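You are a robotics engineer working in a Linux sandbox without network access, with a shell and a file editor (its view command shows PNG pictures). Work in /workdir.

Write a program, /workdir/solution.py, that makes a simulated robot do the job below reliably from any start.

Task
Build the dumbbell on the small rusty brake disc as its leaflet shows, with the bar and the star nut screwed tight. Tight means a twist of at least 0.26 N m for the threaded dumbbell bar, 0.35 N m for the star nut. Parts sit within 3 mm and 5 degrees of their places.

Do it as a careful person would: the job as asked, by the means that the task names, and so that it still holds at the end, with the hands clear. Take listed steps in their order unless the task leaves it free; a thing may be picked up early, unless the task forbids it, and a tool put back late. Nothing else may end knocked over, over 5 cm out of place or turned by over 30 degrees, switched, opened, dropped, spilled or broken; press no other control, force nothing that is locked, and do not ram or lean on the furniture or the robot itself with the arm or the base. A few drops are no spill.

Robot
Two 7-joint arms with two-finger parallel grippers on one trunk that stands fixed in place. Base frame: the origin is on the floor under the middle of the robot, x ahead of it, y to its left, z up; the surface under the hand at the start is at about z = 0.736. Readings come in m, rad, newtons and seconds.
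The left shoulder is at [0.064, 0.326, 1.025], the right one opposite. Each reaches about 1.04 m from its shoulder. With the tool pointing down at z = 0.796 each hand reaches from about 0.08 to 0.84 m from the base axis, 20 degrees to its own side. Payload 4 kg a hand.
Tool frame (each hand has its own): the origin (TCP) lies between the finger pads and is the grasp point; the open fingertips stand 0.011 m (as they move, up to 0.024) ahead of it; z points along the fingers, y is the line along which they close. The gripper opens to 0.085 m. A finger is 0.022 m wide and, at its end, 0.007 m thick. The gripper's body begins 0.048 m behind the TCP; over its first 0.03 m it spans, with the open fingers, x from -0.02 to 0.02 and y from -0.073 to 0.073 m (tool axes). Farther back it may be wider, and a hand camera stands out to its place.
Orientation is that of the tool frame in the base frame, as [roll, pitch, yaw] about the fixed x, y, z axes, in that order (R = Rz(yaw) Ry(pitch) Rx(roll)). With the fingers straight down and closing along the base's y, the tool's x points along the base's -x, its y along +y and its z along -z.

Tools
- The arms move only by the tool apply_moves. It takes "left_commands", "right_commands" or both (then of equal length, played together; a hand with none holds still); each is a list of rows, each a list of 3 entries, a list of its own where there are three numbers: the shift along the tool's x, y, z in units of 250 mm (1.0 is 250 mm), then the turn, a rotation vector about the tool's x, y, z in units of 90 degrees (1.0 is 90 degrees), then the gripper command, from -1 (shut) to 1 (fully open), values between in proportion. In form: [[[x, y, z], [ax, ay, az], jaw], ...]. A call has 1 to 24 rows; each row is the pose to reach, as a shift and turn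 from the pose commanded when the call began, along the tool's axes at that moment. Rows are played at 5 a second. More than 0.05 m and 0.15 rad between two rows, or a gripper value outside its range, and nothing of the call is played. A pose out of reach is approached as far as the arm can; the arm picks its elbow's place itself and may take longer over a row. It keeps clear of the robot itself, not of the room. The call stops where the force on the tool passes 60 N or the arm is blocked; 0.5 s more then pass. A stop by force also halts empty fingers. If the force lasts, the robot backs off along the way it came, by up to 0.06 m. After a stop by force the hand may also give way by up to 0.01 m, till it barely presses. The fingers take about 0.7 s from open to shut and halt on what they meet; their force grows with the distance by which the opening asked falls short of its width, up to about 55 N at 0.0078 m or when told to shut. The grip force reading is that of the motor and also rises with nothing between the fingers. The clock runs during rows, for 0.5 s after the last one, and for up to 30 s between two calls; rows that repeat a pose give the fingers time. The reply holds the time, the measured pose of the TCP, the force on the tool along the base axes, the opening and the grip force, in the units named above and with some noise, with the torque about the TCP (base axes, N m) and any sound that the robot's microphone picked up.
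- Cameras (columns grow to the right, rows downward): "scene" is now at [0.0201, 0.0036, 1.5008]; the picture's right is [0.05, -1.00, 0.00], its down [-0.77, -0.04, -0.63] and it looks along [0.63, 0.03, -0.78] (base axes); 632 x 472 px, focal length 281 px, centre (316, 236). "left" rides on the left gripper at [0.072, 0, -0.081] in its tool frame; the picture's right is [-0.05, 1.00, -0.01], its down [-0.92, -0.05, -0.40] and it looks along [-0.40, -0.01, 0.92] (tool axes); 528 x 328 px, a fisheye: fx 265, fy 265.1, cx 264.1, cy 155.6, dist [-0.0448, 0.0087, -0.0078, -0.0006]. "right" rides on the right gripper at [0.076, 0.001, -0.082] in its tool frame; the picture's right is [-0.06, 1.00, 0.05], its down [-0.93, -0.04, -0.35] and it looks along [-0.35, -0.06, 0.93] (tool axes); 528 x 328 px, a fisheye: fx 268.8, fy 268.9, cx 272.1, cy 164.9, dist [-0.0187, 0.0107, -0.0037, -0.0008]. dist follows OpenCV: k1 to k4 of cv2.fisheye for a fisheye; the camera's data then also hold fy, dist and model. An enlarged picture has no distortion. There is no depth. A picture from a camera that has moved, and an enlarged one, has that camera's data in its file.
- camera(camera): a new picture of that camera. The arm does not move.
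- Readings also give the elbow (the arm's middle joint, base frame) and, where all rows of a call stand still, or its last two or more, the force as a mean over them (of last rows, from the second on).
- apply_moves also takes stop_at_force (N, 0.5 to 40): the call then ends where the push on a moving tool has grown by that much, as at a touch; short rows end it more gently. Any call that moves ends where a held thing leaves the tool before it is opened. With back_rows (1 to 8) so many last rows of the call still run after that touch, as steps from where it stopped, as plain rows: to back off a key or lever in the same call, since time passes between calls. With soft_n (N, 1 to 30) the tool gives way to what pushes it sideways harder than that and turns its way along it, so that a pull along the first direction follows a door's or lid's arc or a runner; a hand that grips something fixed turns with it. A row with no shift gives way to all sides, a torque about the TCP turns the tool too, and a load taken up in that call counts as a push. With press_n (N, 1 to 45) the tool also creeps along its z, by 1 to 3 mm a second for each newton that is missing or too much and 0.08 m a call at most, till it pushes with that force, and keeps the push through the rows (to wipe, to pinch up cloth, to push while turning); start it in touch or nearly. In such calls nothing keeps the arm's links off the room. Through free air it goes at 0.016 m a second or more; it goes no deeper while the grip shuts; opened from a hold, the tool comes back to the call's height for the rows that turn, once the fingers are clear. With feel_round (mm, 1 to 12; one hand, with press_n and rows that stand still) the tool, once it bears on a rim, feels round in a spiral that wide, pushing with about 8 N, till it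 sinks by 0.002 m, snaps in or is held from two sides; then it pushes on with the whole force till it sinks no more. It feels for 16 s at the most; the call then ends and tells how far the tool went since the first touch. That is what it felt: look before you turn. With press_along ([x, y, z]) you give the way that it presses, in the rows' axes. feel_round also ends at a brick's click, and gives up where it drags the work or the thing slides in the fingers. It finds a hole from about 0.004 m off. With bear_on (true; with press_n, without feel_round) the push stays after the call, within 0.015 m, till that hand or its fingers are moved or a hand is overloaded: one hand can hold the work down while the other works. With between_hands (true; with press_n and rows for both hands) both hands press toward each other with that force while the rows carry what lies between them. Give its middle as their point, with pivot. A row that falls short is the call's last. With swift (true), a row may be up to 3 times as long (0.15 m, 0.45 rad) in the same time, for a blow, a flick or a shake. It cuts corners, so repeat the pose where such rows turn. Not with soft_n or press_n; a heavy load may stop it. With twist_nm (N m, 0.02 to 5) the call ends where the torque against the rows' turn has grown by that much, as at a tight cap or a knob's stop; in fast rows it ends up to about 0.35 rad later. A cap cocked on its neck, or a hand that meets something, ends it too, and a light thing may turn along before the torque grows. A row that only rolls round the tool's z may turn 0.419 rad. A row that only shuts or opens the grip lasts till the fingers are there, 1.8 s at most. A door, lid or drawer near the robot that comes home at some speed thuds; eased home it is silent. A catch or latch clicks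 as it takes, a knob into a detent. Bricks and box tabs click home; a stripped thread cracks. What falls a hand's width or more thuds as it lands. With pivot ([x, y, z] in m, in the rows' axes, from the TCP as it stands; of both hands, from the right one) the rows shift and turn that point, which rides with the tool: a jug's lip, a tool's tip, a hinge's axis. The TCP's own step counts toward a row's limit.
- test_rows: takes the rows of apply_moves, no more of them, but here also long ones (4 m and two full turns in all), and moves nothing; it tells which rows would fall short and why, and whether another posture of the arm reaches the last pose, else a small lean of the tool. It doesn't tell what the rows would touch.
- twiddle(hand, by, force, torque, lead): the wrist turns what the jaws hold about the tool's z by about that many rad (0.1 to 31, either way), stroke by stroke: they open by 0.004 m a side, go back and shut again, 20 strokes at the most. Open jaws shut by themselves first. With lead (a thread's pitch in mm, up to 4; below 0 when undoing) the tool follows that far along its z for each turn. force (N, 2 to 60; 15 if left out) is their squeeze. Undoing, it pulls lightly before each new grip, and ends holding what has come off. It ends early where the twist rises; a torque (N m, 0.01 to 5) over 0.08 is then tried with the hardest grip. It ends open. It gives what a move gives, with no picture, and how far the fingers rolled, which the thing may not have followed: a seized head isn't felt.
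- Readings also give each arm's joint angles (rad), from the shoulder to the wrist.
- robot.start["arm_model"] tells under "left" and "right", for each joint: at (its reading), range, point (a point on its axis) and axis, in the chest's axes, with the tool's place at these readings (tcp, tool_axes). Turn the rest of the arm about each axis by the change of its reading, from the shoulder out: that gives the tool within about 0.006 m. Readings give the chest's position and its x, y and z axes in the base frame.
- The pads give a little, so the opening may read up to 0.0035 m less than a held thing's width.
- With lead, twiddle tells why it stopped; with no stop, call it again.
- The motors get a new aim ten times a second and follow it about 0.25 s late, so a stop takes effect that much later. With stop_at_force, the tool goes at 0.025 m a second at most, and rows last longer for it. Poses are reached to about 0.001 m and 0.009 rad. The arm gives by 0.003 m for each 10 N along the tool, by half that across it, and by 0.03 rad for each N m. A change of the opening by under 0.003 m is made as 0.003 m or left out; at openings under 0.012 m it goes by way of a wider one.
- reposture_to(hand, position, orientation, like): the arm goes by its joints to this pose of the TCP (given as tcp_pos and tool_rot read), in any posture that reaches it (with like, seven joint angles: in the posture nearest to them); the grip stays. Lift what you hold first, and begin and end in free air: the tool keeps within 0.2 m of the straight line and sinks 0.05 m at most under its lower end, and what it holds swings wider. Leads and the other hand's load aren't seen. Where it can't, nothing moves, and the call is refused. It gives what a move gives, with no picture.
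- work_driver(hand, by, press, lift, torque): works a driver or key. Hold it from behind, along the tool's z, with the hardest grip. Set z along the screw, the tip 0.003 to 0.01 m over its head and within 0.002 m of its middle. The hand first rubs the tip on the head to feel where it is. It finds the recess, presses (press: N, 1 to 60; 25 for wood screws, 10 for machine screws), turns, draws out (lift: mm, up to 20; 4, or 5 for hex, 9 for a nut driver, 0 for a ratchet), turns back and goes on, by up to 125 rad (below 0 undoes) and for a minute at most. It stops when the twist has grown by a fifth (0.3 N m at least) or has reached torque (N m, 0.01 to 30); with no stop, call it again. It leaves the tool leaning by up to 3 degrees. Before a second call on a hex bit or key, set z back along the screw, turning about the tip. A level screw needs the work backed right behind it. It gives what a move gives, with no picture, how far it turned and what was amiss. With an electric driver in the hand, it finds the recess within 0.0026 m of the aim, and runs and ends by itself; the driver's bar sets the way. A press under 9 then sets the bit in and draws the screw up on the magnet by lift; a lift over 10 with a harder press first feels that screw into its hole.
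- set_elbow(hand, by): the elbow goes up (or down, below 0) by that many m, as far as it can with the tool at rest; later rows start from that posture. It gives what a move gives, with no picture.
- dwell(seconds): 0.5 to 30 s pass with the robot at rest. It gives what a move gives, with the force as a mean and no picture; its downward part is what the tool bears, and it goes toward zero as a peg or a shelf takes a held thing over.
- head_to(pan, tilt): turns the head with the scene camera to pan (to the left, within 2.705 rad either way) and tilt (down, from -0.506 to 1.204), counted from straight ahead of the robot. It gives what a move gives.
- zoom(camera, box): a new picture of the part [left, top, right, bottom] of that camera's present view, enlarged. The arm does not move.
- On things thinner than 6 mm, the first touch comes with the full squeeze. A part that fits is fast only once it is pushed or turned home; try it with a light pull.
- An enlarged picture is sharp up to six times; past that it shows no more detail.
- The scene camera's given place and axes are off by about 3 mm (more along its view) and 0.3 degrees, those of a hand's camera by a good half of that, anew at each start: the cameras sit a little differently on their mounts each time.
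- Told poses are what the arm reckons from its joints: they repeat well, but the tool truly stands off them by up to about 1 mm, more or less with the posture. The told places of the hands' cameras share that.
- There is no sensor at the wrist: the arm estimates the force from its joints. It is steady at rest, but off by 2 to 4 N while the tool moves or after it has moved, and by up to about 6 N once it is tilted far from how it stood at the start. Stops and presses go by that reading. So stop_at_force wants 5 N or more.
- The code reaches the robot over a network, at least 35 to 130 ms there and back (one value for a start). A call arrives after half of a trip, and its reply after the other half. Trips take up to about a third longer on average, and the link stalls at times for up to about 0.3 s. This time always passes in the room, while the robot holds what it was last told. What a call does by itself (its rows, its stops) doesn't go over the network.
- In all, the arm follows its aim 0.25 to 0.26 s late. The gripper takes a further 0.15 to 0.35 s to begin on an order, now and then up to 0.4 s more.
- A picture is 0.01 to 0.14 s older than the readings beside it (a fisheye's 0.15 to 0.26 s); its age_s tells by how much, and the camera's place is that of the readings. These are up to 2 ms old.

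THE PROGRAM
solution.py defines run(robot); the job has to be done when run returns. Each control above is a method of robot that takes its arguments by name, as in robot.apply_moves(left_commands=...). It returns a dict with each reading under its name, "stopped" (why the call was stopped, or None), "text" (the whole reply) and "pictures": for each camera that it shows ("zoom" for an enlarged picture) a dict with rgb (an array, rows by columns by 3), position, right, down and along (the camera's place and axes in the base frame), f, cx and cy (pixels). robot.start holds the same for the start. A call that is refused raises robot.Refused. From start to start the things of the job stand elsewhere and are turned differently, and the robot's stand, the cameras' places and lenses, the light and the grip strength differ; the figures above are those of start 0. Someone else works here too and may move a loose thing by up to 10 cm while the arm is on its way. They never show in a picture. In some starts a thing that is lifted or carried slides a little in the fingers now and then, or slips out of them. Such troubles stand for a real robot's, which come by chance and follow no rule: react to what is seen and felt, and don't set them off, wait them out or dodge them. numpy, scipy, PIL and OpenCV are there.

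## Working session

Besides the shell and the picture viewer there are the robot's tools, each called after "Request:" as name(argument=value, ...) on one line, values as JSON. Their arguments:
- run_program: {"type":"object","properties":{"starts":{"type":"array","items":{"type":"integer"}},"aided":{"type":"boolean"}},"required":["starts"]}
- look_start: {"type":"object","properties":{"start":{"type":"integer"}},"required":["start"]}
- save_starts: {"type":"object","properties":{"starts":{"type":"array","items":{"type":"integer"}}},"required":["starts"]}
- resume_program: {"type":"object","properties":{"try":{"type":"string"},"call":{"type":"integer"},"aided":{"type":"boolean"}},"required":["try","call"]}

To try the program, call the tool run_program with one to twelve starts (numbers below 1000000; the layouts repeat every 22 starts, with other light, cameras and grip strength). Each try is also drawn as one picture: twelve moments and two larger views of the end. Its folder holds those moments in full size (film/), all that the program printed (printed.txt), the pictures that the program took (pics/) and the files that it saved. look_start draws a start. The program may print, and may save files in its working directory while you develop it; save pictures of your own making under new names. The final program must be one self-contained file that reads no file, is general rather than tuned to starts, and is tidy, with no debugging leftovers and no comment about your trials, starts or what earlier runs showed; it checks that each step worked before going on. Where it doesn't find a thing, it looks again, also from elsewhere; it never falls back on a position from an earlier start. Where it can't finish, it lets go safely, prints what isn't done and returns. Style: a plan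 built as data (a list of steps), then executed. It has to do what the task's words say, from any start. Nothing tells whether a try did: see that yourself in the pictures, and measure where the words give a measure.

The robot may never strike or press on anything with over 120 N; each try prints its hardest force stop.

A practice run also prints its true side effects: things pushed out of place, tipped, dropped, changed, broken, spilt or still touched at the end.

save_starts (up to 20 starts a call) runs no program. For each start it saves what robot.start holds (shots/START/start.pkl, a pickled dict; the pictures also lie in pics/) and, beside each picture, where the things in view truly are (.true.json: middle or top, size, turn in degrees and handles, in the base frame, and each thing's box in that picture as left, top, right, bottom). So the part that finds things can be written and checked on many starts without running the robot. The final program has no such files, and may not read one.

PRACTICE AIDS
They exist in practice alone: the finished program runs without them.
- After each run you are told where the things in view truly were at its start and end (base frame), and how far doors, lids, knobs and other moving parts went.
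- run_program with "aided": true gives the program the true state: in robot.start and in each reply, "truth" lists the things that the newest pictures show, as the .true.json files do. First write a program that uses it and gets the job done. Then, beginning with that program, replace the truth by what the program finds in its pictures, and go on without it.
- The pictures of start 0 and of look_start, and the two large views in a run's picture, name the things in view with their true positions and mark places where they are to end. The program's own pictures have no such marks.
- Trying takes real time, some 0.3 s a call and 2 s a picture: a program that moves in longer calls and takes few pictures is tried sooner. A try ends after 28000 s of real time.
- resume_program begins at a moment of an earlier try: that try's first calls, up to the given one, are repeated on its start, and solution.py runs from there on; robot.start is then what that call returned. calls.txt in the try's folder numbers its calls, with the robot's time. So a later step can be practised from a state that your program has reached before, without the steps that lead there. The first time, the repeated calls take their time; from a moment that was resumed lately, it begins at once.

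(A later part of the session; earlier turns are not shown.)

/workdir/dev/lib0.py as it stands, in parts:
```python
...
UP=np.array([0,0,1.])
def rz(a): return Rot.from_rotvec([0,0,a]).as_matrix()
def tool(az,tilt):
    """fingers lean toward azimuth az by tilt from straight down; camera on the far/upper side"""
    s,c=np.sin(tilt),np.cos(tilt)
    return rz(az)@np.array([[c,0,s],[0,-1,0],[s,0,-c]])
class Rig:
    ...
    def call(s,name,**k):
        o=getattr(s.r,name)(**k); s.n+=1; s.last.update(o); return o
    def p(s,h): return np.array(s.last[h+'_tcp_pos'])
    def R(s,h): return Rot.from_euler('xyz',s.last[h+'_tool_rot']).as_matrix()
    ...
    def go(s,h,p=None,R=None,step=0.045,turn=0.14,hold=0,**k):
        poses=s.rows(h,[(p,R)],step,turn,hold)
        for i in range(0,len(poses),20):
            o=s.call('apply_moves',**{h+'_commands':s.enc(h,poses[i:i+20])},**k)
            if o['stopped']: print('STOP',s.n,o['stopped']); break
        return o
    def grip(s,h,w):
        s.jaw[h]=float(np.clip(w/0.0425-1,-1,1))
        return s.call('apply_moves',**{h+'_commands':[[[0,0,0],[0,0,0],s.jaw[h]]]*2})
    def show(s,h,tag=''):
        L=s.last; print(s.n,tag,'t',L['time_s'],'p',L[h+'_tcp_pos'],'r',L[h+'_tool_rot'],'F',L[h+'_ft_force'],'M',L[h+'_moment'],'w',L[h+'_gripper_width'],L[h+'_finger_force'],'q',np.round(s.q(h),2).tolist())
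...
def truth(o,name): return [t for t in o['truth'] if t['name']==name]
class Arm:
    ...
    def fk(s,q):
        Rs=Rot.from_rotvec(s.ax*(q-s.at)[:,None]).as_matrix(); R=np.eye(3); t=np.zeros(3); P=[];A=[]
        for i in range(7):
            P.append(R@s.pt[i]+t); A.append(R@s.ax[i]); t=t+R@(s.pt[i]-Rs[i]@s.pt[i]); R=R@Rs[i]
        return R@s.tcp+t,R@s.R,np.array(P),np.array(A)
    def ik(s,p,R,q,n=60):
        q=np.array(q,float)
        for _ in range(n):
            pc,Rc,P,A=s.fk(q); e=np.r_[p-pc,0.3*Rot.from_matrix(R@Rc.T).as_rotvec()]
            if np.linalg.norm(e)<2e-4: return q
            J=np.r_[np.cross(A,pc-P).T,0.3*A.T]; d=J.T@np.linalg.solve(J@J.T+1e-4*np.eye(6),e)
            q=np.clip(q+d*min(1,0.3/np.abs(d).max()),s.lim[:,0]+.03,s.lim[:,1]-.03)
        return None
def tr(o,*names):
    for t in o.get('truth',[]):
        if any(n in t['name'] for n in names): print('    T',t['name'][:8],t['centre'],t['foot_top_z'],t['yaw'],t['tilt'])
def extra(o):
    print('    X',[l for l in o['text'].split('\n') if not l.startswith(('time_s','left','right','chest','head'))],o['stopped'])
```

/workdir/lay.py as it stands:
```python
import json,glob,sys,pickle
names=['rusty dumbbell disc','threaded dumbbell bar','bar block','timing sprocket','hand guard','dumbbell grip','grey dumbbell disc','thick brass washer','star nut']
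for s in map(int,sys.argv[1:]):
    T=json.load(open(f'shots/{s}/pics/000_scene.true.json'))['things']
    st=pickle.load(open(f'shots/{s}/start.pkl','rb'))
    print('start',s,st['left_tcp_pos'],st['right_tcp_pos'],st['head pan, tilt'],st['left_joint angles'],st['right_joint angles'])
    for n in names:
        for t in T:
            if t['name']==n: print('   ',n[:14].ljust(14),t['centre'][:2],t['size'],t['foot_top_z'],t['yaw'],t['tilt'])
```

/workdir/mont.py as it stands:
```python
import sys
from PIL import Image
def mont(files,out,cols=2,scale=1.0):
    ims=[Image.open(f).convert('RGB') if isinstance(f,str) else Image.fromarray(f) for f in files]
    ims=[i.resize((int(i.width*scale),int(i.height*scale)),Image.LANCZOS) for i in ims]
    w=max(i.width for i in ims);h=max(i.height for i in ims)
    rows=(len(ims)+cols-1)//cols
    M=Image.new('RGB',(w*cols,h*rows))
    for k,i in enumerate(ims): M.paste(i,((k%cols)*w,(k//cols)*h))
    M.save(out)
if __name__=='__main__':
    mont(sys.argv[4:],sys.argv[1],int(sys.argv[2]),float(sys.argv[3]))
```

Request:
run_program(starts=[0], aided=true)

```text
start 0: the program ran to its end; ended at 39 s after 22 calls; force stops 0; side effects: the hand isn't clear of db bar; picture: runs/005_start0/film.png
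truly, at the start (base frame, m): rusty dumbbell disc middle [0.542, 0.055, 0.752], turned -78.0 degrees; timing sprocket middle [0.454, -0.088, 0.748], turned -90.0 degrees; hand guard middle [0.608, -0.125, 0.742], turned -83.0 degrees; dumbbell grip middle [0.743, 0.052, 0.791], turned -135.0 degrees; hand guard middle [0.455, -0.279, 0.742], turned -58.0 degrees; timing sprocket middle [0.425, -0.199, 0.748], turned -64.0 degrees; grey dumbbell disc middle [0.48, 0.278, 0.762], turned -119.0 degrees; thick brass washer middle [0.705, -0.238, 0.741], turned -68.0 degrees; threaded dumbbell bar middle [0.706, 0.247, 0.891], turned 31.0 degrees; star nut middle [0.735, 0.349, 0.746], turned -105.0 degrees; white spacer middle [0.455, 0.492, 0.74], turned -69.0 degrees; bar block middle [0.706, 0.247, 0.752], turned -85.0 degrees; white spacer middle [0.442, 0.57, 0.74], turned -110.0 degrees; black pulley wheel middle [0.6, 0.563, 0.744], turned -42.0 degrees; long steel sleeve middle [0.661, 0.544, 0.754], turned -83.0 degrees
truly, at the end (base frame, m): rusty dumbbell disc middle [0.541, 0.055, 0.752], turned -78.0 degrees; timing sprocket middle [0.454, -0.088, 0.748], turned -90.0 degrees; hand guard middle [0.608, -0.125, 0.742], turned -83.0 degrees; dumbbell grip middle [0.743, 0.052, 0.791], turned -135.0 degrees; hand guard middle [0.455, -0.279, 0.742], turned -58.0 degrees; timing sprocket middle [0.425, -0.199, 0.748], turned -64.0 degrees; grey dumbbell disc middle [0.48, 0.278, 0.762], turned -119.0 degrees; thick brass washer middle [0.705, -0.238, 0.741], turned -68.0 degrees; threaded dumbbell bar middle [0.541, 0.055, 0.885], turned 19.0 degrees; star nut middle [0.735, 0.349, 0.746], turned -105.0 degrees; bar block middle [0.705, 0.247, 0.752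], turned -85.0 degrees; dumbbell leaflet middle [0.924, 0.007, 0.879], turned -86.0 degrees; white spacer middle [0.455, 0.492, 0.74], turned -69.0 degrees
w 0.0205 55.1 q [1.57, 1.51, 1.25, 2.43, -3.05, 1.12, 1.69]
    T threaded [0.543, 0.057, 0.91] [0.773, 1.047] 31.0 0
STOP 14 stopped in row 15 (left hand): the force on the tool changed by as much as was asked; the commanded pose now lies on the row's line, as far along as the tool got
14  t 31.5 p [0.5374, 0.0563, 0.8213] r [3.138, -1.201, -0.299] F [-0.7, 3.6, -2.6] M [-0.61, 0.2, -0.18] w 0.0205 54.6 q [1.63, 1.71, 1.31, 2.41, -3.05, 1.12, 1.46]
    T rusty du [0.542, 0.055, 0.752] [0.736, 0.767] -77.0 0
    T threaded [0.542, 0.055, 0.885] [0.748, 1.022] 31.0 0
    X ["stopped in row 15 (left hand): the force on the tool changed by as much as was asked; the commanded pose now lies on the row's line, as far along as the tool got"] stopped in row 15 (left hand): the force on the tool changed by as much as was asked; the commanded pose now lies on the row's line, as far along as the tool got
16  t 33.0 p [0.5366, 0.057, 0.8212] r [3.136, -1.201, -0.503] F [-3.2, 1.6, -5.8] M [-0.35, 0.25, -0.18] w 0.0205 54.1 q [1.48, 2.03, 1.56, 2.45, -3.06, 1.57, 1.2]
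    T rusty du [0.541, 0.055, 0.752] [0.736, 0.767] -78.0 0
    T threaded [0.541, 0.055, 0.885] [0.748, 1.022] 19.0 0
    X [] None
17  t 33.8 p [0.5366, 0.057, 0.8212] r [3.136, -1.201, -0.503] F [-3.7, 1.6, -6.8] M [-0.29, 0.23, -0.2] w 0.0205 54.7 q [1.48, 2.03, 1.56, 2.45, -3.06, 1.57, 1.2]
    T rusty du [0.541, 0.055, 0.752] [0.736, 0.767] -78.0 0
    T threaded [0.541, 0.055, 0.885] [0.748, 1.022] 19.0 0
    X [] None
18  t 34.6 p [0.5366, 0.057, 0.8212] r [3.136, -1.201, -0.503] F [-3.6, 1.4, -6.7] M [-0.3, 0.26, -0.19] w 0.0205 54.5 q [1.48, 2.03, 1.56, 2.45, -3.06, 1.57, 1.2]
    T rusty du [0.541, 0.055, 0.752] [0.736, 0.767] -78.0 0
    T threaded [0.541, 0.055, 0.885] [0.748, 1.022] 19.0 0
    X [] None
19  t 35.4 p [0.5366, 0.057, 0.8212] r [3.136, -1.201, -0.503] F [-3.7, 1.6, -6.7] M [-0.31, 0.27, -0.18] w 0.0205 54.2 q [1.48, 2.03, 1.56, 2.45, -3.06, 1.57, 1.2]
    T rusty du [0.541, 0.055, 0.752] [0.736, 0.767] -78.0 0
    T threaded [0.541, 0.055, 0.885] [0.748, 1.022] 19.0 0
    X [] None
20  t 36.7 p [0.5379, 0.0567, 0.8212] r [3.136, -1.201, -0.503] F [-1.4, 1.6, -0.3] M [-0.5, -0.1, -0.14] w 0.0276 0.0 q [1.48, 2.02, 1.56, 2.45, -3.06, 1.57, 1.21]
    T rusty du [0.541, 0.055, 0.752] [0.736, 0.767] -78.0 0
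    T threaded [0.541, 0.055, 0.885] [0.748, 1.022] 19.0 0
    T rusty du [0.541, 0.055, 0.752] [0.736, 0.767] -78.0 0
    T threaded [0.541, 0.055, 0.885] [0.748, 1.022] 19.0 0
```

```bash
cd /workdir && head -14 runs/005_start0/printed.txt | cut -c1-220; ls runs/005_start0/pics | grep png; python3 mont.py tmp/c.png 3 0.8 $(ls runs/005_start0/pics/*.png | tail -n +4) runs/005_start0/film/11*
```

```text
1  t 6.9 p [0.42, 0.3802, 1.1495] r [-3.14, -0.298, -0.499] F [0.1, 0.0, -0.3] M [-0.3, 0.02, -0.07] w 0.0851 0.0 q [0.01, -0.06, 0.31, 1.62, -0.2, 1.36, 0.82]
    X [] None
2  t 13.1 p [0.4197, -0.3801, 1.15] r [3.138, -0.3, 0.504] F [-0.7, -2.4, 0.3] M [0.49, 0.02, 0.09] w 0.0851 0.0 q [1.07, -0.23, 1.13, 1.64, 0.05, 1.34, 0.57]
    X [] None
5  t 19.1 p [0.7017, 0.2487, 0.8264] r [3.131, -1.197, -0.292] F [-1.7, 1.8, 0.8] M [-0.41, 0.01, -0.23] w 0.0851 0.1 q [0.32, 1.05, 0.46, 2.12, -2.79, 1.29, 2.73]
7  t 21.4 p [0.7018, 0.2488, 0.8266] r [3.131, -1.199, -0.291] F [-0.9, 1.5, 0.4] M [-0.26, -0.27, -0.3] w 0.0205 55.2 q [0.32, 1.05, 0.47, 2.12, -2.79, 1.29, 2.73]
    T threaded [0.706, 0.248, 0.891] [0.754, 1.028] 31.0 0
    T bar bloc [0.706, 0.247, 0.752] [0.736, 0.767] -85.0 0
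8  t 23.6 p [0.7014, 0.2491, 0.886] r [3.14, -1.201, -0.299] F [-1.0, 1.0, -6.9] M [-0.26, -0.12, -0.15] w 0.0205 54.4 q [0.34, 0.89, 0.5, 2.15, -2.72, 1.18, 2.7]
    T threaded [0.706, 0.248, 0.95] [0.813, 1.087] 31.0 0
    T bar bloc [0.705, 0.247, 0.752] [0.736, 0.767] -85.0 0
12  t 27.7 p [0.5383, 0.0582, 0.8459] r [-3.142, -1.196, -0.3] F [-1.7, 2.2, -7.9] M [-0.41, -0.18, -0.23] w 0.0205 55.1 q [1.57, 1.51, 1.25, 2.43, -3.05, 1.12, 1.69]
    T threaded [0.543, 0.057, 0.91] [0.773, 1.047] 31.0 0
STOP 14 stopped in row 15 (left hand): the force on the tool changed by as much as was asked; the commanded pose now lies on the row's line, as far along as the tool got
000_left.png
000_right.png
000_scene.png
009_left.png
013_left.png
017_zoom.png
020_zoom.png
028_zoom.png
```

View /workdir/tmp/c.png

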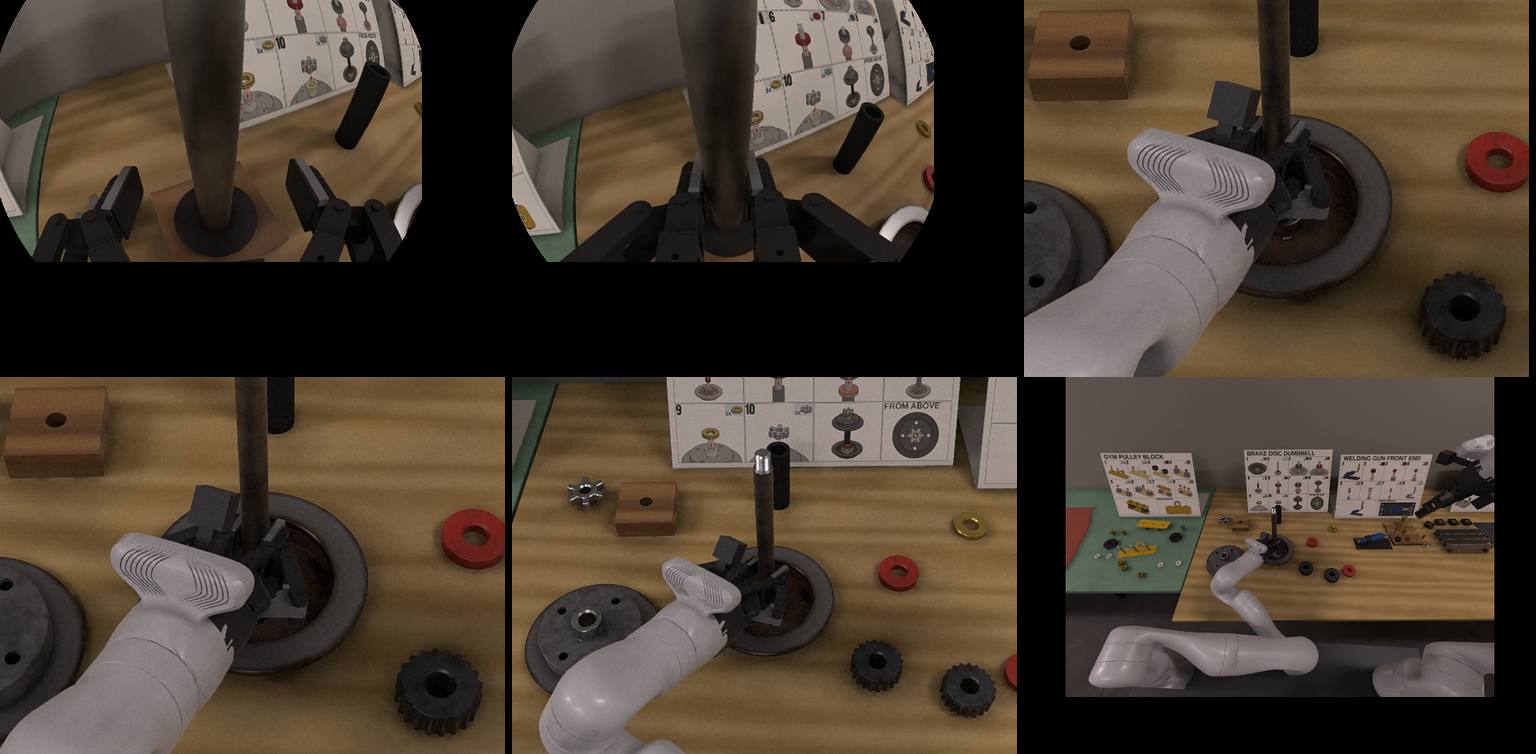

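```bash
cd /workdir && cat > dev/e4.py <<'EOF'
def run(robot):
    g=Rig(robot); S=robot.start; L='left'; Rr='right'
    g.grip(L,0.07); u=g.R(L)[:,2]*[1,1,0]
    g.go(L,g.p(L)-0.06*u+[0,0,0.03]); g.go(L,[0.5,0.25,1.0]); g.show(L)
    o=g.call('reposture_to',hand=L,position=[0.42,0.38,1.15],orientation=Rot.from_matrix(tool(-0.5,0)).as_euler('xyz').tolist(),like=[0,0.3,0,1.4,0,1.3,0]); g.show(L)
    g.go(Rr,[0.541,0.055,1.1],tool(1.0,0)); g.grip(Rr,0.04); g.go(Rr,[0.541,0.055,0.99],tool(1.0,0)); o=g.go(Rr,[0.541,0.055,0.99],tool(1.0,0)); g.show(Rr)
    for by in(1.5,1.5,3,6,6):
        o=g.call('twiddle',hand=Rr,by=by,force=20,torque=0.4,lead=2); g.show(Rr); extra(o); tr(o,'threa','rusty')
EOF
cat dev/lib0.py dev/e4.py > solution.py
```

```text
(no output)
```

Request:
resume_program(try="005_start0", call=22, aided=true)

```text
start 0: the program ran to its end; ended at 70 s after 13 calls; force stops 0; side effects: none; picture: runs/006_start0/film.png
truly, at the start (base frame, m): rusty dumbbell disc middle [0.542, 0.055, 0.752], turned -78.0 degrees; timing sprocket middle [0.454, -0.088, 0.748], turned -90.0 degrees; hand guard middle [0.608, -0.125, 0.742], turned -83.0 degrees; dumbbell grip middle [0.743, 0.052, 0.791], turned -135.0 degrees; hand guard middle [0.455, -0.279, 0.742], turned -58.0 degrees; timing sprocket middle [0.425, -0.199, 0.748], turned -64.0 degrees; grey dumbbell disc middle [0.48, 0.278, 0.762], turned -119.0 degrees; thick brass washer middle [0.705, -0.238, 0.741], turned -68.0 degrees; threaded dumbbell bar middle [0.706, 0.247, 0.891], turned 31.0 degrees; star nut middle [0.735, 0.349, 0.746], turned -105.0 degrees; white spacer middle [0.455, 0.492, 0.74], turned -69.0 degrees; bar block middle [0.706, 0.247, 0.752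], turned -85.0 degrees; white spacer middle [0.442, 0.57, 0.74], turned -110.0 degrees; black pulley wheel middle [0.6, 0.563, 0.744], turned -42.0 degrees; long steel sleeve middle [0.661, 0.544, 0.754], turned -83.0 degrees
truly, at the end (base frame, m): rusty dumbbell disc middle [0.508, 0.032, 0.752], turned -54.0 degrees; timing sprocket middle [0.454, -0.088, 0.748], turned -90.0 degrees; hand guard middle [0.608, -0.125, 0.742], turned -83.0 degrees; dumbbell grip middle [0.743, 0.052, 0.791], turned -135.0 degrees; hand guard middle [0.455, -0.279, 0.742], turned -58.0 degrees; timing sprocket middle [0.425, -0.199, 0.748], turned -64.0 degrees; grey dumbbell disc middle [0.48, 0.278, 0.762], turned -119.0 degrees; thick brass washer middle [0.705, -0.238, 0.741], turned -68.0 degrees; threaded dumbbell bar middle [0.507, 0.032, 0.885], turned 59.0 degrees; star nut middle [0.735, 0.349, 0.746], turned -105.0 degrees; bar block middle [0.705, 0.247, 0.752], turned -85.0 degrees; dumbbell leaflet middle [0.924, 0.007, 0.879], turned -86.0 degrees; white spacer middle [0.455, 0.492, 0.74], turned -69.0 degrees
332] r [3.136, -1.201, -0.503] F [-0.4, 1.0, 1.4] M [-0.32, 0.09, -0.06] w 0.0699 0.1 q [1.46, 1.96, 1.54, 2.53, -3.04, 1.65, 1.28]
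4  t 52.4 p [0.4197, 0.3803, 1.1496] r [-3.14, 0.0, -0.501] F [-1.5, -1.0, -0.6] M [-0.04, -0.17, 0.02] w 0.0699 0.1 q [-0.51, 0.14, -0.44, 1.39, 0.06, 1.62, 0.58]
8  t 59.2 p [0.5412, 0.0552, 0.9895] r [-3.142, -0.002, 1.0] F [-0.8, -1.5, -1.0] M [0.3, -0.13, 0.04] w 0.0405 0.1 q [0.98, 0.88, 0.88, 0.85, -0.64, 1.61, 0.64]
9  t 61.9 p [0.5412, 0.0553, 0.9896] r [-3.142, -0.002, 1.0] F [-0.7, -1.4, -1.0] M [0.29, -0.13, 0.04] w 0.0 37.6 q [0.98, 0.88, 0.88, 0.85, -0.64, 1.61, 0.64]
    X ['fingers rolled: 0.0', 'strokes: 0', 'stopped: the jaws are shut, and hold nothing'] the jaws are shut, and hold nothing
    T rusty du [0.508, 0.032, 0.752] [0.736, 0.767] -54.0 0
    T threaded [0.507, 0.032, 0.885] [0.748, 1.022] 59.0 0
10  t 64.0 p [0.5412, 0.0552, 0.9896] r [-3.142, -0.002, 1.0] F [-0.7, -1.5, -0.9] M [0.3, -0.11, 0.04] w 0.0 37.3 q [0.98, 0.88, 0.88, 0.85, -0.64, 1.61, 0.64]
    X ['fingers rolled: 0.0', 'strokes: 0', 'stopped: the jaws are shut, and hold nothing'] the jaws are shut, and hold nothing
    T rusty du [0.508, 0.032, 0.752] [0.736, 0.767] -54.0 0
    T threaded [0.507, 0.032, 0.885] [0.748, 1.022] 59.0 0
11  t 66.1 p [0.5412, 0.0553, 0.9896] r [-3.142, -0.002, 1.0] F [-0.7, -1.5, -1.0] M [0.31, -0.12, 0.04] w 0.0 37.3 q [0.98, 0.88, 0.88, 0.85, -0.64, 1.61, 0.64]
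    X ['fingers rolled: 0.0', 'strokes: 0', 'stopped: the jaws are shut, and hold nothing'] the jaws are shut, and hold nothing
    T rusty du [0.508, 0.032, 0.752] [0.736, 0.767] -54.0 0
    T threaded [0.507, 0.032, 0.885] [0.748, 1.022] 59.0 0
12  t 68.2 p [0.5412, 0.0552, 0.9896] r [-3.142, -0.002, 1.0] F [-0.8, -1.5, -1.0] M [0.31, -0.13, 0.04] w 0.0 37.5 q [0.98, 0.88, 0.88, 0.85, -0.64, 1.61, 0.64]
    X ['fingers rolled: 0.0', 'strokes: 0', 'stopped: the jaws are shut, and hold nothing'] the jaws are shut, and hold nothing
    T rusty du [0.508, 0.032, 0.752] [0.736, 0.767] -54.0 0
    T threaded [0.507, 0.032, 0.885] [0.748, 1.022] 59.0 0
13  t 70.2 p [0.5412, 0.0553, 0.9896] r [-3.142, -0.002, 1.0] F [-0.7, -1.5, -1.0] M [0.3, -0.12, 0.04] w 0.0 37.6 q [0.98, 0.88, 0.88, 0.85, -0.64, 1.61, 0.64]
    X ['fingers rolled: 0.0', 'strokes: 0', 'stopped: the jaws are shut, and hold nothing'] the jaws are shut, and hold nothing
    T rusty du [0.508, 0.032, 0.752] [0.736, 0.767] -54.0 0
    T threaded [0.507, 0.032, 0.885] [0.748, 1.022] 59.0 0
```

```bash
cd /workdir && head -3 runs/006_start0/printed.txt | cut -c1-250; cat runs/005_start0/calls.txt | cut -c1-100 | tr '\n' ';'; echo;  cat runs/006_start0/calls.txt | cut -c1-100 | tail -15| tr '\n' ';'
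```

```text
3  t 42.5 p [0.5182, 0.0674, 0.8332] r [3.136, -1.201, -0.503] F [-0.4, 1.0, 1.4] M [-0.32, 0.09, -0.06] w 0.0699 0.1 q [1.46, 1.96, 1.54, 2.53, -3.04, 1.65, 1.28]
4  t 52.4 p [0.4197, 0.3803, 1.1496] r [-3.14, 0.0, -0.501] F [-1.5, -1.0, -0.6] M [-0.04, -0.17, 0.02] w 0.0699 0.1 q [-0.51, 0.14, -0.44, 1.39, 0.06, 1.62, 0.58]
8  t 59.2 p [0.5412, 0.0552, 0.9895] r [-3.142, -0.002, 1.0] F [-0.8, -1.5, -1.0] M [0.3, -0.13, 0.04] w 0.0405 0.1 q [0.98, 0.88, 0.88, 0.85, -0.64, 1.61, 0.64]
1 6.9 s reposture_to;2 13.1 s reposture_to;3 17.0 s apply_moves;4 18.3 s apply_moves;5 19.1 s apply_moves;6 19.2 s camera;7 21.4 s apply_moves;8 23.6 s apply_moves;9 23.6 s camera;10 26.1 s apply_moves;11 27.0 s apply_moves;12 27.7 s apply_moves;13 27.8 s zoom;14 31.5 s apply_moves;15 31.7 s zoom;16 33.0 s apply_moves;17 33.8 s apply_moves;18 34.6 s apply_moves;19 35.4 s apply_moves;20 36.7 s apply_moves;21 39.3 s dwell;22 39.4 s zoom;
21 39.3 s dwell;22 39.4 s zoom;23 41.0 s apply_moves;24 41.8 s apply_moves;25 42.5 s apply_moves;26 52.4 s reposture_to;27 55.4 s apply_moves;28 57.2 s apply_moves;29 58.5 s apply_moves;30 59.2 s apply_moves;31 61.9 s twiddle;32 64.0 s twiddle;33 66.1 s twiddle;34 68.2 s twiddle;35 70.2 s twiddle;
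```

```bash
cd /workdir && cat > tmp/k.py <<'EOF'
import sys; sys.path[:0]=['dev','.']
from lib0 import *
np.set_printoptions(precision=2,suppress=True)
S=pickle.load(open('shots/0/start.pkl','rb'))
def path(A,q,way):
    q=np.array(q,float)
    for pb,Rb in way:
        pa,Ra=A.fk(q)[:2]; pb=np.array(pb)
        w=Rot.from_matrix(Ra.T@Rb).as_rotvec()
        for t in np.linspace(0,1,40)[1:]:
            q2=A.ik(pa+(pb-pa)*t,Ra@Rot.from_rotvec(w*t).as_matrix(),q)
            if q2 is None: print('fail',t); break
            q=q2
        print('  ',q)
A=Arm(S,'left'); u=rz(-0.3)[:,0]; B=np.array([.706,.247,.826]); R=tool(-.3,1.2)
path(A,S['left_joint angles'],[([.42,.38,1.15],tool(np.pi,0))]); print([2.033, -0.691, 1.222, 1.424, 0.686, 1.904, 2.503])
path(A,[0.01,-0.06,0.31,1.62,-0.2,1.36,0.82],[(B-.08*u+[0,0,.08],R),(B-.005*u,R)]); print([0.32, 1.05, 0.46, 2.12, -2.79, 1.29, 2.73])
A=Arm(S,'right'); P=[.45,-.2,1.12]
path(A,S['right_joint angles'],[(P,tool(np.pi,0)),(P,tool(2.4,0)),(P,tool(1.57,0)),([.45,.03,1.08],tool(1.57,1.57))])
print([-0.29, 0.35, -0.9, 1.33, 0.27, 1.59, 1.82],[-0.17, 0.3, -0.7, 1.33, 0.2, 1.58, 1.06],[-0.62, 1.21, -1.36, 2.0, -1.1, 0.43, 2.47])
for h in('left','right'):
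    A=Arm(S,h); p,R,P,Ax=A.fk(np.zeros(7)); np.set_printoptions(precision=4); print(p,R,P,Ax,sep='\n')
EOF
python3 tmp/k.py
```

```text
   [ 2.06 -0.73  1.17  1.42  0.73  1.94  2.45]
[2.033, -0.691, 1.222, 1.424, 0.686, 1.904, 2.503]
   [ 0.13  0.76  0.29  2.37 -2.69  1.26  2.94]
   [ 0.17  1.01  0.25  2.11 -2.8   1.23  2.92]
[0.32, 1.05, 0.46, 2.12, -2.79, 1.29, 2.73]
   [-0.38  0.41 -1.1   1.33  0.36  1.62  2.48]
   [-0.29  0.35 -0.91  1.33  0.27  1.59  1.82]
   [-0.19  0.31 -0.73  1.34  0.2   1.57  1.06]
   [-0.62  1.18 -1.32  2.01 -1.18  0.47  2.53]
[-0.29, 0.35, -0.9, 1.33, 0.27, 1.59, 1.82] [-0.17, 0.3, -0.7, 1.33, 0.2, 1.58, 1.06] [-0.62, 1.21, -1.36, 2.0, -1.1, 0.43, 2.47]
[0.0601 0.3284 2.0693]
[[-1.     -0.0002 -0.0001]
 [ 0.0002 -1.     -0.    ]
 [-0.0001 -0.      1.    ]]
[[0.0601 0.3298 0.8964]
 [0.06   0.3352 1.0248]
 [0.06   0.3415 1.2351]
 [0.0601 0.3352 1.4455]
 [0.06   0.3288 1.6539]
 [0.06   0.3286 1.7598]
 [0.06   0.3284 1.9272]]
[[ 0.      0.     -1.    ]
 [ 0.0003  1.      0.    ]
 [-0.      0.      1.    ]
 [ 0.0003  1.      0.    ]
 [-0.0001  0.      1.    ]
 [ 0.0002  1.      0.    ]
 [-0.0001 -0.      1.    ]]
[ 0.0599 -0.3289  2.0695]
[[-1.     -0.0003 -0.    ]
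 [ 0.0003 -1.     -0.0001]
 [-0.     -0.0001  1.    ]]
[[ 0.0599 -0.3302  0.8964]
 [ 0.0599 -0.3356  1.0248]
 [ 0.0599 -0.3419  1.2352]
 [ 0.0599 -0.3356  1.4456]
 [ 0.0599 -0.3292  1.6541]
 [ 0.0599 -0.3291  1.76  ]
 [ 0.0599 -0.3289  1.9274]]
[[ 0.      0.      1.    ]
 [ 0.0002  1.      0.    ]
 [ 0.0001  0.     -1.    ]
 [ 0.0002  1.      0.    ]
 [-0.0001  0.     -1.    ]
 [ 0.0001  1.      0.0001]
 [ 0.      0.0001 -1.    ]]
```

```bash
cd /workdir
cat > tmp/k.py <<'EOF'
import sys,json; sys.path[:0]=['dev','.']
from lib0 import *
np.set_printoptions(precision=2,suppress=True)
S=pickle.load(open('shots/0/start.pkl','rb'))
def path(A,q,way):
    q=np.array(q,float); Q=[]
    for pb,Rb in way:
        pa,Ra=A.fk(q)[:2]; pb=np.array(pb)
        w=Rot.from_matrix(Ra.T@Rb).as_rotvec()
        for t in np.linspace(0,1,30)[1:]:
            q2=A.ik(pa+(pb-pa)*t,Ra@Rot.from_rotvec(w*t).as_matrix(),q)
            if q2 is None: print('fail',t); break
            q=q2; Q.append(q)
        print('  ',pb,q,'elbow',A.fk(q)[2][3])
    print('max q6',np.max(np.array(Q)[:,5]))
    return q
A=Arm(S,'right'); T=0.96
H=([.55,-.36,1.12],tool(0.7,T))
q=A.ik(*H,[-0.5,0.3,0,1.9,1.3,-1,1.2]); print(q,A.fk(q)[2][3])
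D=[.542,.055]
def cyc(P,az,az2,t=T,z=0.76,top=1.08):
    return [([*P,1.08],tool(az,t)),([*P,z],tool(az,t)),([*P,top],tool(az,t)),([*D,top],tool(az2,t)),([*D,z+.03],tool(az2,t)),([*D,1.1],tool(az2,t)),H]
path(A,q,cyc([.706,.247],1.0,1.2,1.2,0.87,0.95))
path(A,q,cyc([.425,-.199],0.7,1.2))
path(A,q,cyc([.363,-.063],1.2,1.2))
path(A,q,cyc([.455,-.279],0.7,1.2))
path(A,q,cyc([.7,-.238],0.2,1.2))
EOF
python3 tmp/k.py; python3 lay.py 6 7 8 9 10 11 | awk '{ if ($1=="start") printf "\n%s:", $2; else {match($0,/\[[^]]*\]/); printf " %s%s", substr($1,1,4), substr($0,RSTART,RLENGTH)} }'
```

```text
[-0.52  0.17  0.07  1.86  2.04 -1.1  -1.31] [ 0.12 -0.37  1.44]
   [0.71 0.25 1.08] [ 0.48  0.83 -0.25  1.16  1.75 -0.25 -1.44] elbow [ 0.34 -0.19  1.31]
   [0.71 0.25 0.87] [ 0.55  1.12 -0.1   1.27  0.77 -0.51 -0.46] elbow [ 0.39 -0.14  1.21]
   [0.71 0.25 0.95] [ 0.5   0.99 -0.19  1.27  0.94 -0.38 -0.6 ] elbow [ 0.37 -0.17  1.26]
   [0.54 0.06 0.95] [ 0.2   0.7  -0.14  2.03  1.09 -0.89 -0.35] elbow [ 0.33 -0.28  1.35]
   [0.54 0.06 0.9 ] [ 0.21  0.82 -0.12  2.04  1.02 -0.96 -0.21] elbow [ 0.36 -0.27  1.31]
   [0.54 0.06 1.1 ] [ 0.16  0.39 -0.18  1.89  1.46 -0.76 -0.93] elbow [ 0.22 -0.31  1.41]
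   [ 0.55 -0.36  1.12] [-0.37  0.17  0.24  1.87  2.02 -1.13 -1.29] elbow [ 0.13 -0.36  1.44]
max q6 -0.17753967821292285
   [ 0.42 -0.2   1.08] [-0.36 -0.2  -0.14  2.37  1.83 -0.77 -1.29] elbow [-0.02 -0.31  1.44]
fail 0.1724137931034483
   [ 0.42 -0.2   0.76] [-0.35 -0.09 -0.14  2.48  1.6  -0.71 -0.98] elbow [ 0.02 -0.32  1.44]
   [ 0.42 -0.2   1.08] [-0.36 -0.2  -0.13  2.37  1.83 -0.77 -1.29] elbow [-0.02 -0.31  1.44]
   [0.54 0.06 1.08] [ 0.08  0.39 -0.39  1.74  2.07 -0.57 -1.53] elbow [ 0.22 -0.32  1.41]
   [0.54 0.06 0.79] [ 0.14  0.98 -0.32  1.94  0.94 -0.61 -0.04] elbow [ 0.41 -0.29  1.26]
   [0.54 0.06 1.1 ] [ 0.07  0.37 -0.4   1.7   2.14 -0.6  -1.62] elbow [ 0.21 -0.33  1.42]
   [ 0.55 -0.36  1.12] [-0.63  0.18 -0.06  1.86  2.06 -1.07 -1.32] elbow [ 0.12 -0.38  1.44]
max q6 -0.30659185666600863
   [ 0.36 -0.06  1.08] [-0.19 -0.09 -0.3   2.29  1.86 -0.89 -1.2 ] elbow [ 0.02 -0.33  1.44]
fail 0.3448275862068966
   [ 0.36 -0.06  0.76] [-0.15  0.19 -0.33  2.49  1.42 -0.74 -0.56] elbow [ 0.14 -0.35  1.44]
   [ 0.36 -0.06  1.08] [-0.2  -0.09 -0.31  2.29  1.86 -0.89 -1.2 ] elbow [ 0.02 -0.33  1.44]
   [0.54 0.06 1.08] [ 0.09  0.39 -0.37  1.74  2.06 -0.58 -1.52] elbow [ 0.22 -0.32  1.42]
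   [0.54 0.06 0.79] [ 0.15  0.98 -0.3   1.94  0.94 -0.61 -0.05] elbow [ 0.4  -0.28  1.26]
   [0.54 0.06 1.1 ] [ 0.08  0.37 -0.38  1.7   2.13 -0.61 -1.62] elbow [ 0.21 -0.32  1.42]
   [ 0.55 -0.36  1.12] [-0.61  0.18 -0.03  1.86  2.05 -1.08 -1.32] elbow [ 0.12 -0.38  1.44]
max q6 -0.33088965111201446
   [ 0.46 -0.28  1.08] [-0.49 -0.05  0.02  2.26  1.93 -0.96 -1.16] elbow [ 0.04 -0.32  1.45]
fail 0.41379310344827586
   [ 0.46 -0.28  0.76] [-0.49  0.28  0.02  2.49  1.5  -0.89 -0.46] elbow [ 0.16 -0.39  1.43]
   [ 0.46 -0.28  1.08] [-0.49 -0.05  0.02  2.26  1.93 -0.96 -1.16] elbow [ 0.04 -0.32  1.45]
   [0.54 0.06 1.08] [ 0.11  0.39 -0.35  1.74  2.05 -0.58 -1.51] elbow [ 0.22 -0.32  1.42]
   [0.54 0.06 0.79] [ 0.16  0.97 -0.29  1.94  0.95 -0.62 -0.07] elbow [ 0.4  -0.28  1.26]
   [0.54 0.06 1.1 ] [ 0.1   0.36 -0.36  1.7   2.12 -0.61 -1.61] elbow [ 0.21 -0.32  1.42]
   [ 0.55 -0.36  1.12] [-0.59  0.17 -0.01  1.86  2.05 -1.08 -1.32] elbow [ 0.12 -0.38  1.44]
max q6 -0.35331588923628493
   [ 0.7  -0.24  1.08] [ 0.15  0.31  0.07  1.83  2.02 -0.11 -1.98] elbow [ 0.19 -0.32  1.43]
   [ 0.7  -0.24  0.76] [-0.43  1.24 -0.8   1.99  2.88  0.91 -2.2 ] elbow [ 0.42 -0.5   1.16]
   [ 0.7  -0.24  1.08] [ 0.21  0.31  0.14  1.83  1.94 -0.13 -1.9 ] elbow [ 0.19 -0.31  1.43]
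   [0.54 0.06 1.08] [ 0.2   0.37 -0.22  1.74  1.99 -0.63 -1.48] elbow [ 0.21 -0.31  1.42]
   [0.54 0.06 0.79] [ 0.23  0.96 -0.19  1.94  0.97 -0.69 -0.14] elbow [ 0.4  -0.26  1.27]
   [0.54 0.06 1.1 ] [ 0.19  0.35 -0.23  1.71  2.06 -0.65 -1.57] elbow [ 0.2  -0.31  1.42]
   [ 0.55 -0.36  1.12] [-0.46  0.17  0.15  1.87  2.03 -1.11 -1.3 ] elbow [ 0.12 -0.37  1.44]
max q6 0.9065043117252919

6: rust[0.513, 0.021] thre[0.73, 0.053] timi[0.486, -0.143] timi[0.439, -0.233] hand[0.704, -0.177] hand[0.573, -0.27] dumb[0.602, -0.114] grey[0.503, 0.252] thic[0.393, -0.178] star[0.719, 0.209]
7: rust[0.593, -0.045] thre[0.679, 0.179] bar[0.679, 0.179] timi[0.438, -0.025] timi[0.469, -0.23] hand[0.583, -0.222] hand[0.688, -0.296] dumb[0.486, -0.138] grey[0.524, 0.163] thic[0.486, -0.343] star[0.773, 0.271]
8: rust[0.505, 0.002] thre[0.705, 0.115] bar[0.705, 0.115] timi[0.499, -0.172] timi[0.432, -0.223] hand[0.673, -0.213] hand[0.576, -0.272] dumb[0.671, -0.094] grey[0.528, 0.183] thic[0.543, -0.333] star[0.758, 0.286]
9: rust[0.587, -0.012] thre[0.76, -0.019] timi[0.469, -0.151] timi[0.557, -0.173] hand[0.78, -0.219] hand[0.646, -0.268] dumb[0.71, -0.178] grey[0.468, 0.18] thic[0.699, -0.385] star[0.659, 0.249]
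10: rust[0.535, 0.071] thre[0.647, 0.239] bar[0.647, 0.239] timi[0.649, 0.377] timi[0.387, -0.145] hand[0.658, -0.143] hand[0.659, -0.269] dumb[0.612, -0.101] grey[0.505, 0.257] thic[0.475, -0.225] star[0.406, -0.023]
11: rust[0.558, 0.022] thre[0.755, 0.107] timi[0.526, -0.141] timi[0.425, -0.135] hand[0.637, -0.17] hand[0.725, -0.274] dumb[0.727, -0.001] grey[0.542, 0.23] thic[0.553, -0.303] star[0.766, 0.339]
```

```bash
cd /workdir
cat >> dev/lib0.py <<'EOF'
def repo(g,h,p,R,like): 
    o=g.call('reposture_to',hand=h,position=list(p),orientation=Rot.from_matrix(R).as_euler('xyz').tolist(),like=like); g.show(h,'repo'); return o
EOF
cat > dev/e5.py <<'EOF'
def run(robot):
    g=Rig(robot); S=robot.start; L='left'; H='right'
    bar=truth(S,'threaded dumbbell bar')[0]; d=truth(S,'rusty dumbbell disc')[0]; z0=d['foot_top_z'][0]
    g.go(L,[.42,.38,1.15]); g.go(H,[.42,-.38,1.15])
    repo(g,L,[.42,.38,1.15],tool(0,0),[-0.5,0.3,-0.5,1.4,0,1.3,0])
    repo(g,H,[.55,-.36,1.15],tool(0.7,0.96),[-.52,.17,.07,1.86,2.04,-1.1,-1.31])
    R=tool(1.0,1.2); B=np.r_[bar['centre'][:2],z0+0.13]; u=rz(1.0)[:,0]
    g.go(H,B-0.08*u+[0,0,0.25],R);g.go(H,B-0.08*u,R); g.go(H,B-0.005*u,R); g.go(H,B-0.005*u,R); g.show(H)
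    o=g.grip(H,0)
    o=g.go(H,g.p(H)+[0,0,0.06],step=0.015)
    R=tool(1.2,1.2); u=rz(1.2)[:,0]; D=np.r_[d['centre'][:2],z0]
    P=D+[0,0,0.19]-0.005*u
    g.go(H,P,R,step=0.03); g.go(H,P-[0,0,0.04],R); o=g.go(H,P-[0,0,0.04],R); g.show(H); tr(o,'threa')
    o=g.go(H,P-[0,0,0.08],R,step=0.002,stop_at_force=8); g.show(H); tr(o,'threa','rusty')
    o=g.grip(H,0.035); o=g.call('dwell',seconds=2); tr(o,'threa','rusty')
    g.go(H,g.p(H)-0.08*u); g.go(H,[.55,-.36,1.15],tool(0.7,0.96))
    R=tool(0.5,0)
    g.go(L,D+[0,0,0.36],R); g.grip(L,0.04); g.go(L,D+[0,0,0.32],R); g.call('camera',camera=L); g.go(L,D+[0,0,0.254],R); o=g.go(L,D+[0,0,0.254],R); g.show(L)
    for by in(1.5,3,6,6):
        o=g.call('twiddle',hand=L,by=by,force=20,torque=0.4,lead=2); g.show(L); extra(o); tr(o,'threa','rusty')
EOF
cat dev/lib0.py dev/e5.py > solution.py
```

```text
(no output)
```

Request:
run_program(starts=[0], aided=true)

```text
start 0: the program ran to its end; ended at 149 s after 28 calls; force stops 0; side effects: the hand isn't clear of db bar; picture: runs/007_start0/film.png
truly, at the start (base frame, m): rusty dumbbell disc middle [0.542, 0.055, 0.752], turned -78.0 degrees; timing sprocket middle [0.454, -0.088, 0.748], turned -90.0 degrees; hand guard middle [0.608, -0.125, 0.742], turned -83.0 degrees; dumbbell grip middle [0.743, 0.052, 0.791], turned -135.0 degrees; hand guard middle [0.455, -0.279, 0.742], turned -58.0 degrees; timing sprocket middle [0.425, -0.199, 0.748], turned -64.0 degrees; grey dumbbell disc middle [0.48, 0.278, 0.762], turned -119.0 degrees; thick brass washer middle [0.705, -0.238, 0.741], turned -68.0 degrees; threaded dumbbell bar middle [0.706, 0.247, 0.891], turned 31.0 degrees; star nut middle [0.735, 0.349, 0.746], turned -105.0 degrees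; white spacer middle [0.455, 0.492, 0.74], turned -69.0 degrees; bar block middle [0.706, 0.247, 0.752], turned -85.0 degrees; white spacer middle [0.442, 0.57, 0.74], turned -110.0 degrees; black pulley wheel middle [0.6, 0.563, 0.744], turned -42.0 degrees; long steel sleeve middle [0.661, 0.544, 0.754], turned -83.0 degrees
truly, at the end (base frame, m): rusty dumbbell disc middle [0.542, 0.056, 0.752], turned -94.0 degrees; timing sprocket middle [0.454, -0.088, 0.748], turned -90.0 degrees; hand guard middle [0.608, -0.125, 0.742], turned -83.0 degrees; dumbbell grip middle [0.743, 0.052, 0.791], turned -135.0 degrees; hand guard middle [0.455, -0.279, 0.742], turned -58.0 degrees; timing sprocket middle [0.425, -0.199, 0.748], turned -64.0 degrees; grey dumbbell disc middle [0.48, 0.278, 0.762], turned -119.0 degrees; thick brass washer middle [0.705, -0.238, 0.741], turned -68.0 degrees; threaded dumbbell bar middle [0.542, 0.056, 0.879], turned 176.0 degrees; star nut middle [0.735, 0.349, 0.746], turned -105.0 degrees; bar block middle [0.703, 0.245, 0.752], turned -85.0 degrees; dumbbell leaflet middle [0.924, 0.007, 0.879], turned -86.0 degrees; black heat shield middle [0.637, -0.548, 0.756], turned -85.0 degrees
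.1 q [-0.51, 0.14, 0.08, 1.79, 2.09, -1.14, -1.41]
8  t 31.9 p [0.7034, 0.2428, 0.8661] r [3.13, -1.205, 1.008] F [-0.2, 0.6, -0.4] M [-0.05, -0.01, -0.04] w 0.0851 0.1 q [0.58, 1.11, -0.02, 1.29, 0.74, -0.56, -0.48]
13  t 39.7 p [0.54, 0.0503, 0.8855] r [3.133, -1.201, 1.206] F [-1.8, -0.9, -8.0] M [0.0, -0.07, -0.02] w 0.0205 54.9 q [0.29, 0.85, 0.0, 2.05, 1.0, -1.06, -0.22]
    T threaded [0.542, 0.056, 0.91] [0.773, 1.047] 42.0 0
STOP 14 stopped in row 17 (right hand): the force on the tool changed by as much as was asked; the commanded pose now lies on the row's line, as far along as the tool got
14  t 43.6 p [0.5401, 0.0501, 0.8601] r [3.141, -1.204, 1.201] F [-2.5, -2.0, -3.3] M [-0.04, -0.19, 0.05] w 0.0205 55.4 q [0.28, 0.92, -0.0, 2.04, 0.98, -1.1, -0.16]
    T rusty du [0.542, 0.055, 0.752] [0.736, 0.767] -78.0 0
    T threaded [0.542, 0.055, 0.885] [0.748, 1.022] 42.0 0
    T rusty du [0.542, 0.055, 0.752] [0.736, 0.767] -78.0 0
    T threaded [0.542, 0.055, 0.885] [0.748, 1.022] 42.0 0
24  t 58.1 p [0.542, 0.0549, 0.9895] r [-3.14, 0.002, 0.498] F [0.4, 0.9, -0.1] M [-0.32, 0.24, -0.13] w 0.04 0.1 q [0.41, 0.64, -0.2, 1.14, 0.12, 1.37, -1.1]
25  t 66.1 p [0.5421, 0.055, 0.99] r [-3.14, -0.003, -1.002] F [-1.9, -0.5, 0.3] M [-0.09, -0.29, -0.11] w 0.032 0.1 q [0.3, 0.67, -0.42, 1.14, 0.26, 1.38, 0.31]
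    X ['fingers rolled: 1.501', 'strokes: 2'] None
    T rusty du [0.542, 0.056, 0.752] [0.736, 0.767] -78.0 0
    T threaded [0.542, 0.056, 0.884] [0.747, 1.021] -44.0 0
26  t 83.8 p [0.5421, 0.0547, 0.989] r [-3.14, 0.002, -1.909] F [-2.3, 0.7, 1.7] M [-0.32, -0.26, -0.07] w 0.032 0.1 q [0.24, 0.7, -0.58, 1.14, 0.36, 1.4, 1.15]
    X ['fingers rolled: 3.002', 'strokes: 3'] None
    T rusty du [0.542, 0.056, 0.752] [0.736, 0.767] -78.0 0
    T threaded [0.542, 0.056, 0.883] [0.746, 1.02] 144.0 0
27  t 115.8 p [0.5427, 0.0552, 0.987] r [3.14, -0.007, -1.63] F [0.0, -0.7, 1.9] M [0.1, 0.12, -0.2] w 0.032 0.0 q [0.3, 0.67, -0.44, 1.15, 0.26, 1.37, 0.94]
    X ['fingers rolled: 6.004', 'strokes: 4'] None
    T rusty du [0.542, 0.055, 0.752] [0.736, 0.767] -78.0 0
    T threaded [0.542, 0.055, 0.881] [0.744, 1.018] 159.0 0
28  t 149.2 p [0.5423, 0.0546, 0.9847] r [3.138, -0.007, -1.351] F [-1.3, 0.3, -0.2] M [-0.18, 0.0, -0.15] w 0.032 0.1 q [0.35, 0.66, -0.33, 1.16, 0.2, 1.35, 0.7]
    X ['fingers rolled: 6.004', 'strokes: 4'] None
    T rusty du [0.542, 0.056, 0.752] [0.736, 0.767] -94.0 0
    T threaded [0.542, 0.056, 0.879] [0.742, 1.016] 176.0 0
```

```bash
cd /workdir
cat > dev/e6.py <<'EOF'
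def run(robot):
    g=Rig(robot); S=robot.start; L='left'; H='right'
    D=np.array([.542,.0555,.736]); R=tool(1.2,0.96); u=rz(1.2)[:,0]
    g.grip(H,0.0)
    P=D-0.074*u+[0,0,0.031]-R@[-0.011,0,0.024]
    g.go(H,P-0.08*u+[0,0,0.1],R); g.go(H,P+[0,0,0.008],R); o=g.go(H,P+[0,0,0.008],R); g.show(H)
    o=g.call('apply_moves',right_commands=[[[0,0,0],[0,0,0],-1]]*8,press_n=20,press_along=(R.T@-UP).tolist(),bear_on=True); g.show(H); extra(o); print(P)
    g.go(L,None,tool(0.5,0))
    o=g.grip(L,0); g.show(L)
    def pr(o): print(g.n,o['left_tool_rot'][2],o['left_moment'],o['left_ft_force'],o['right_ft_force'],[t['yaw'] for t in o['truth'] if t['name'][:5] in('rusty','threa')],o['stopped'],o.get('sound'))
    for k in range(16):
        o=g.call('apply_moves',left_commands=[[[0,0,0],[0,0,0.06/1.571],-1]]*3); pr(o)
    extra(o)
    o=g.grip(L,0.035); pr(o)
    for k in(1,1,-1,-1):
        o=g.call('apply_moves',left_commands=[[[0,0,0],[0,0,k*0.06/1.571],g.jaw[L]]]*3); pr(o)
EOF
cat dev/lib0.py dev/e6.py > solution.py
```

```text
(no output)
```

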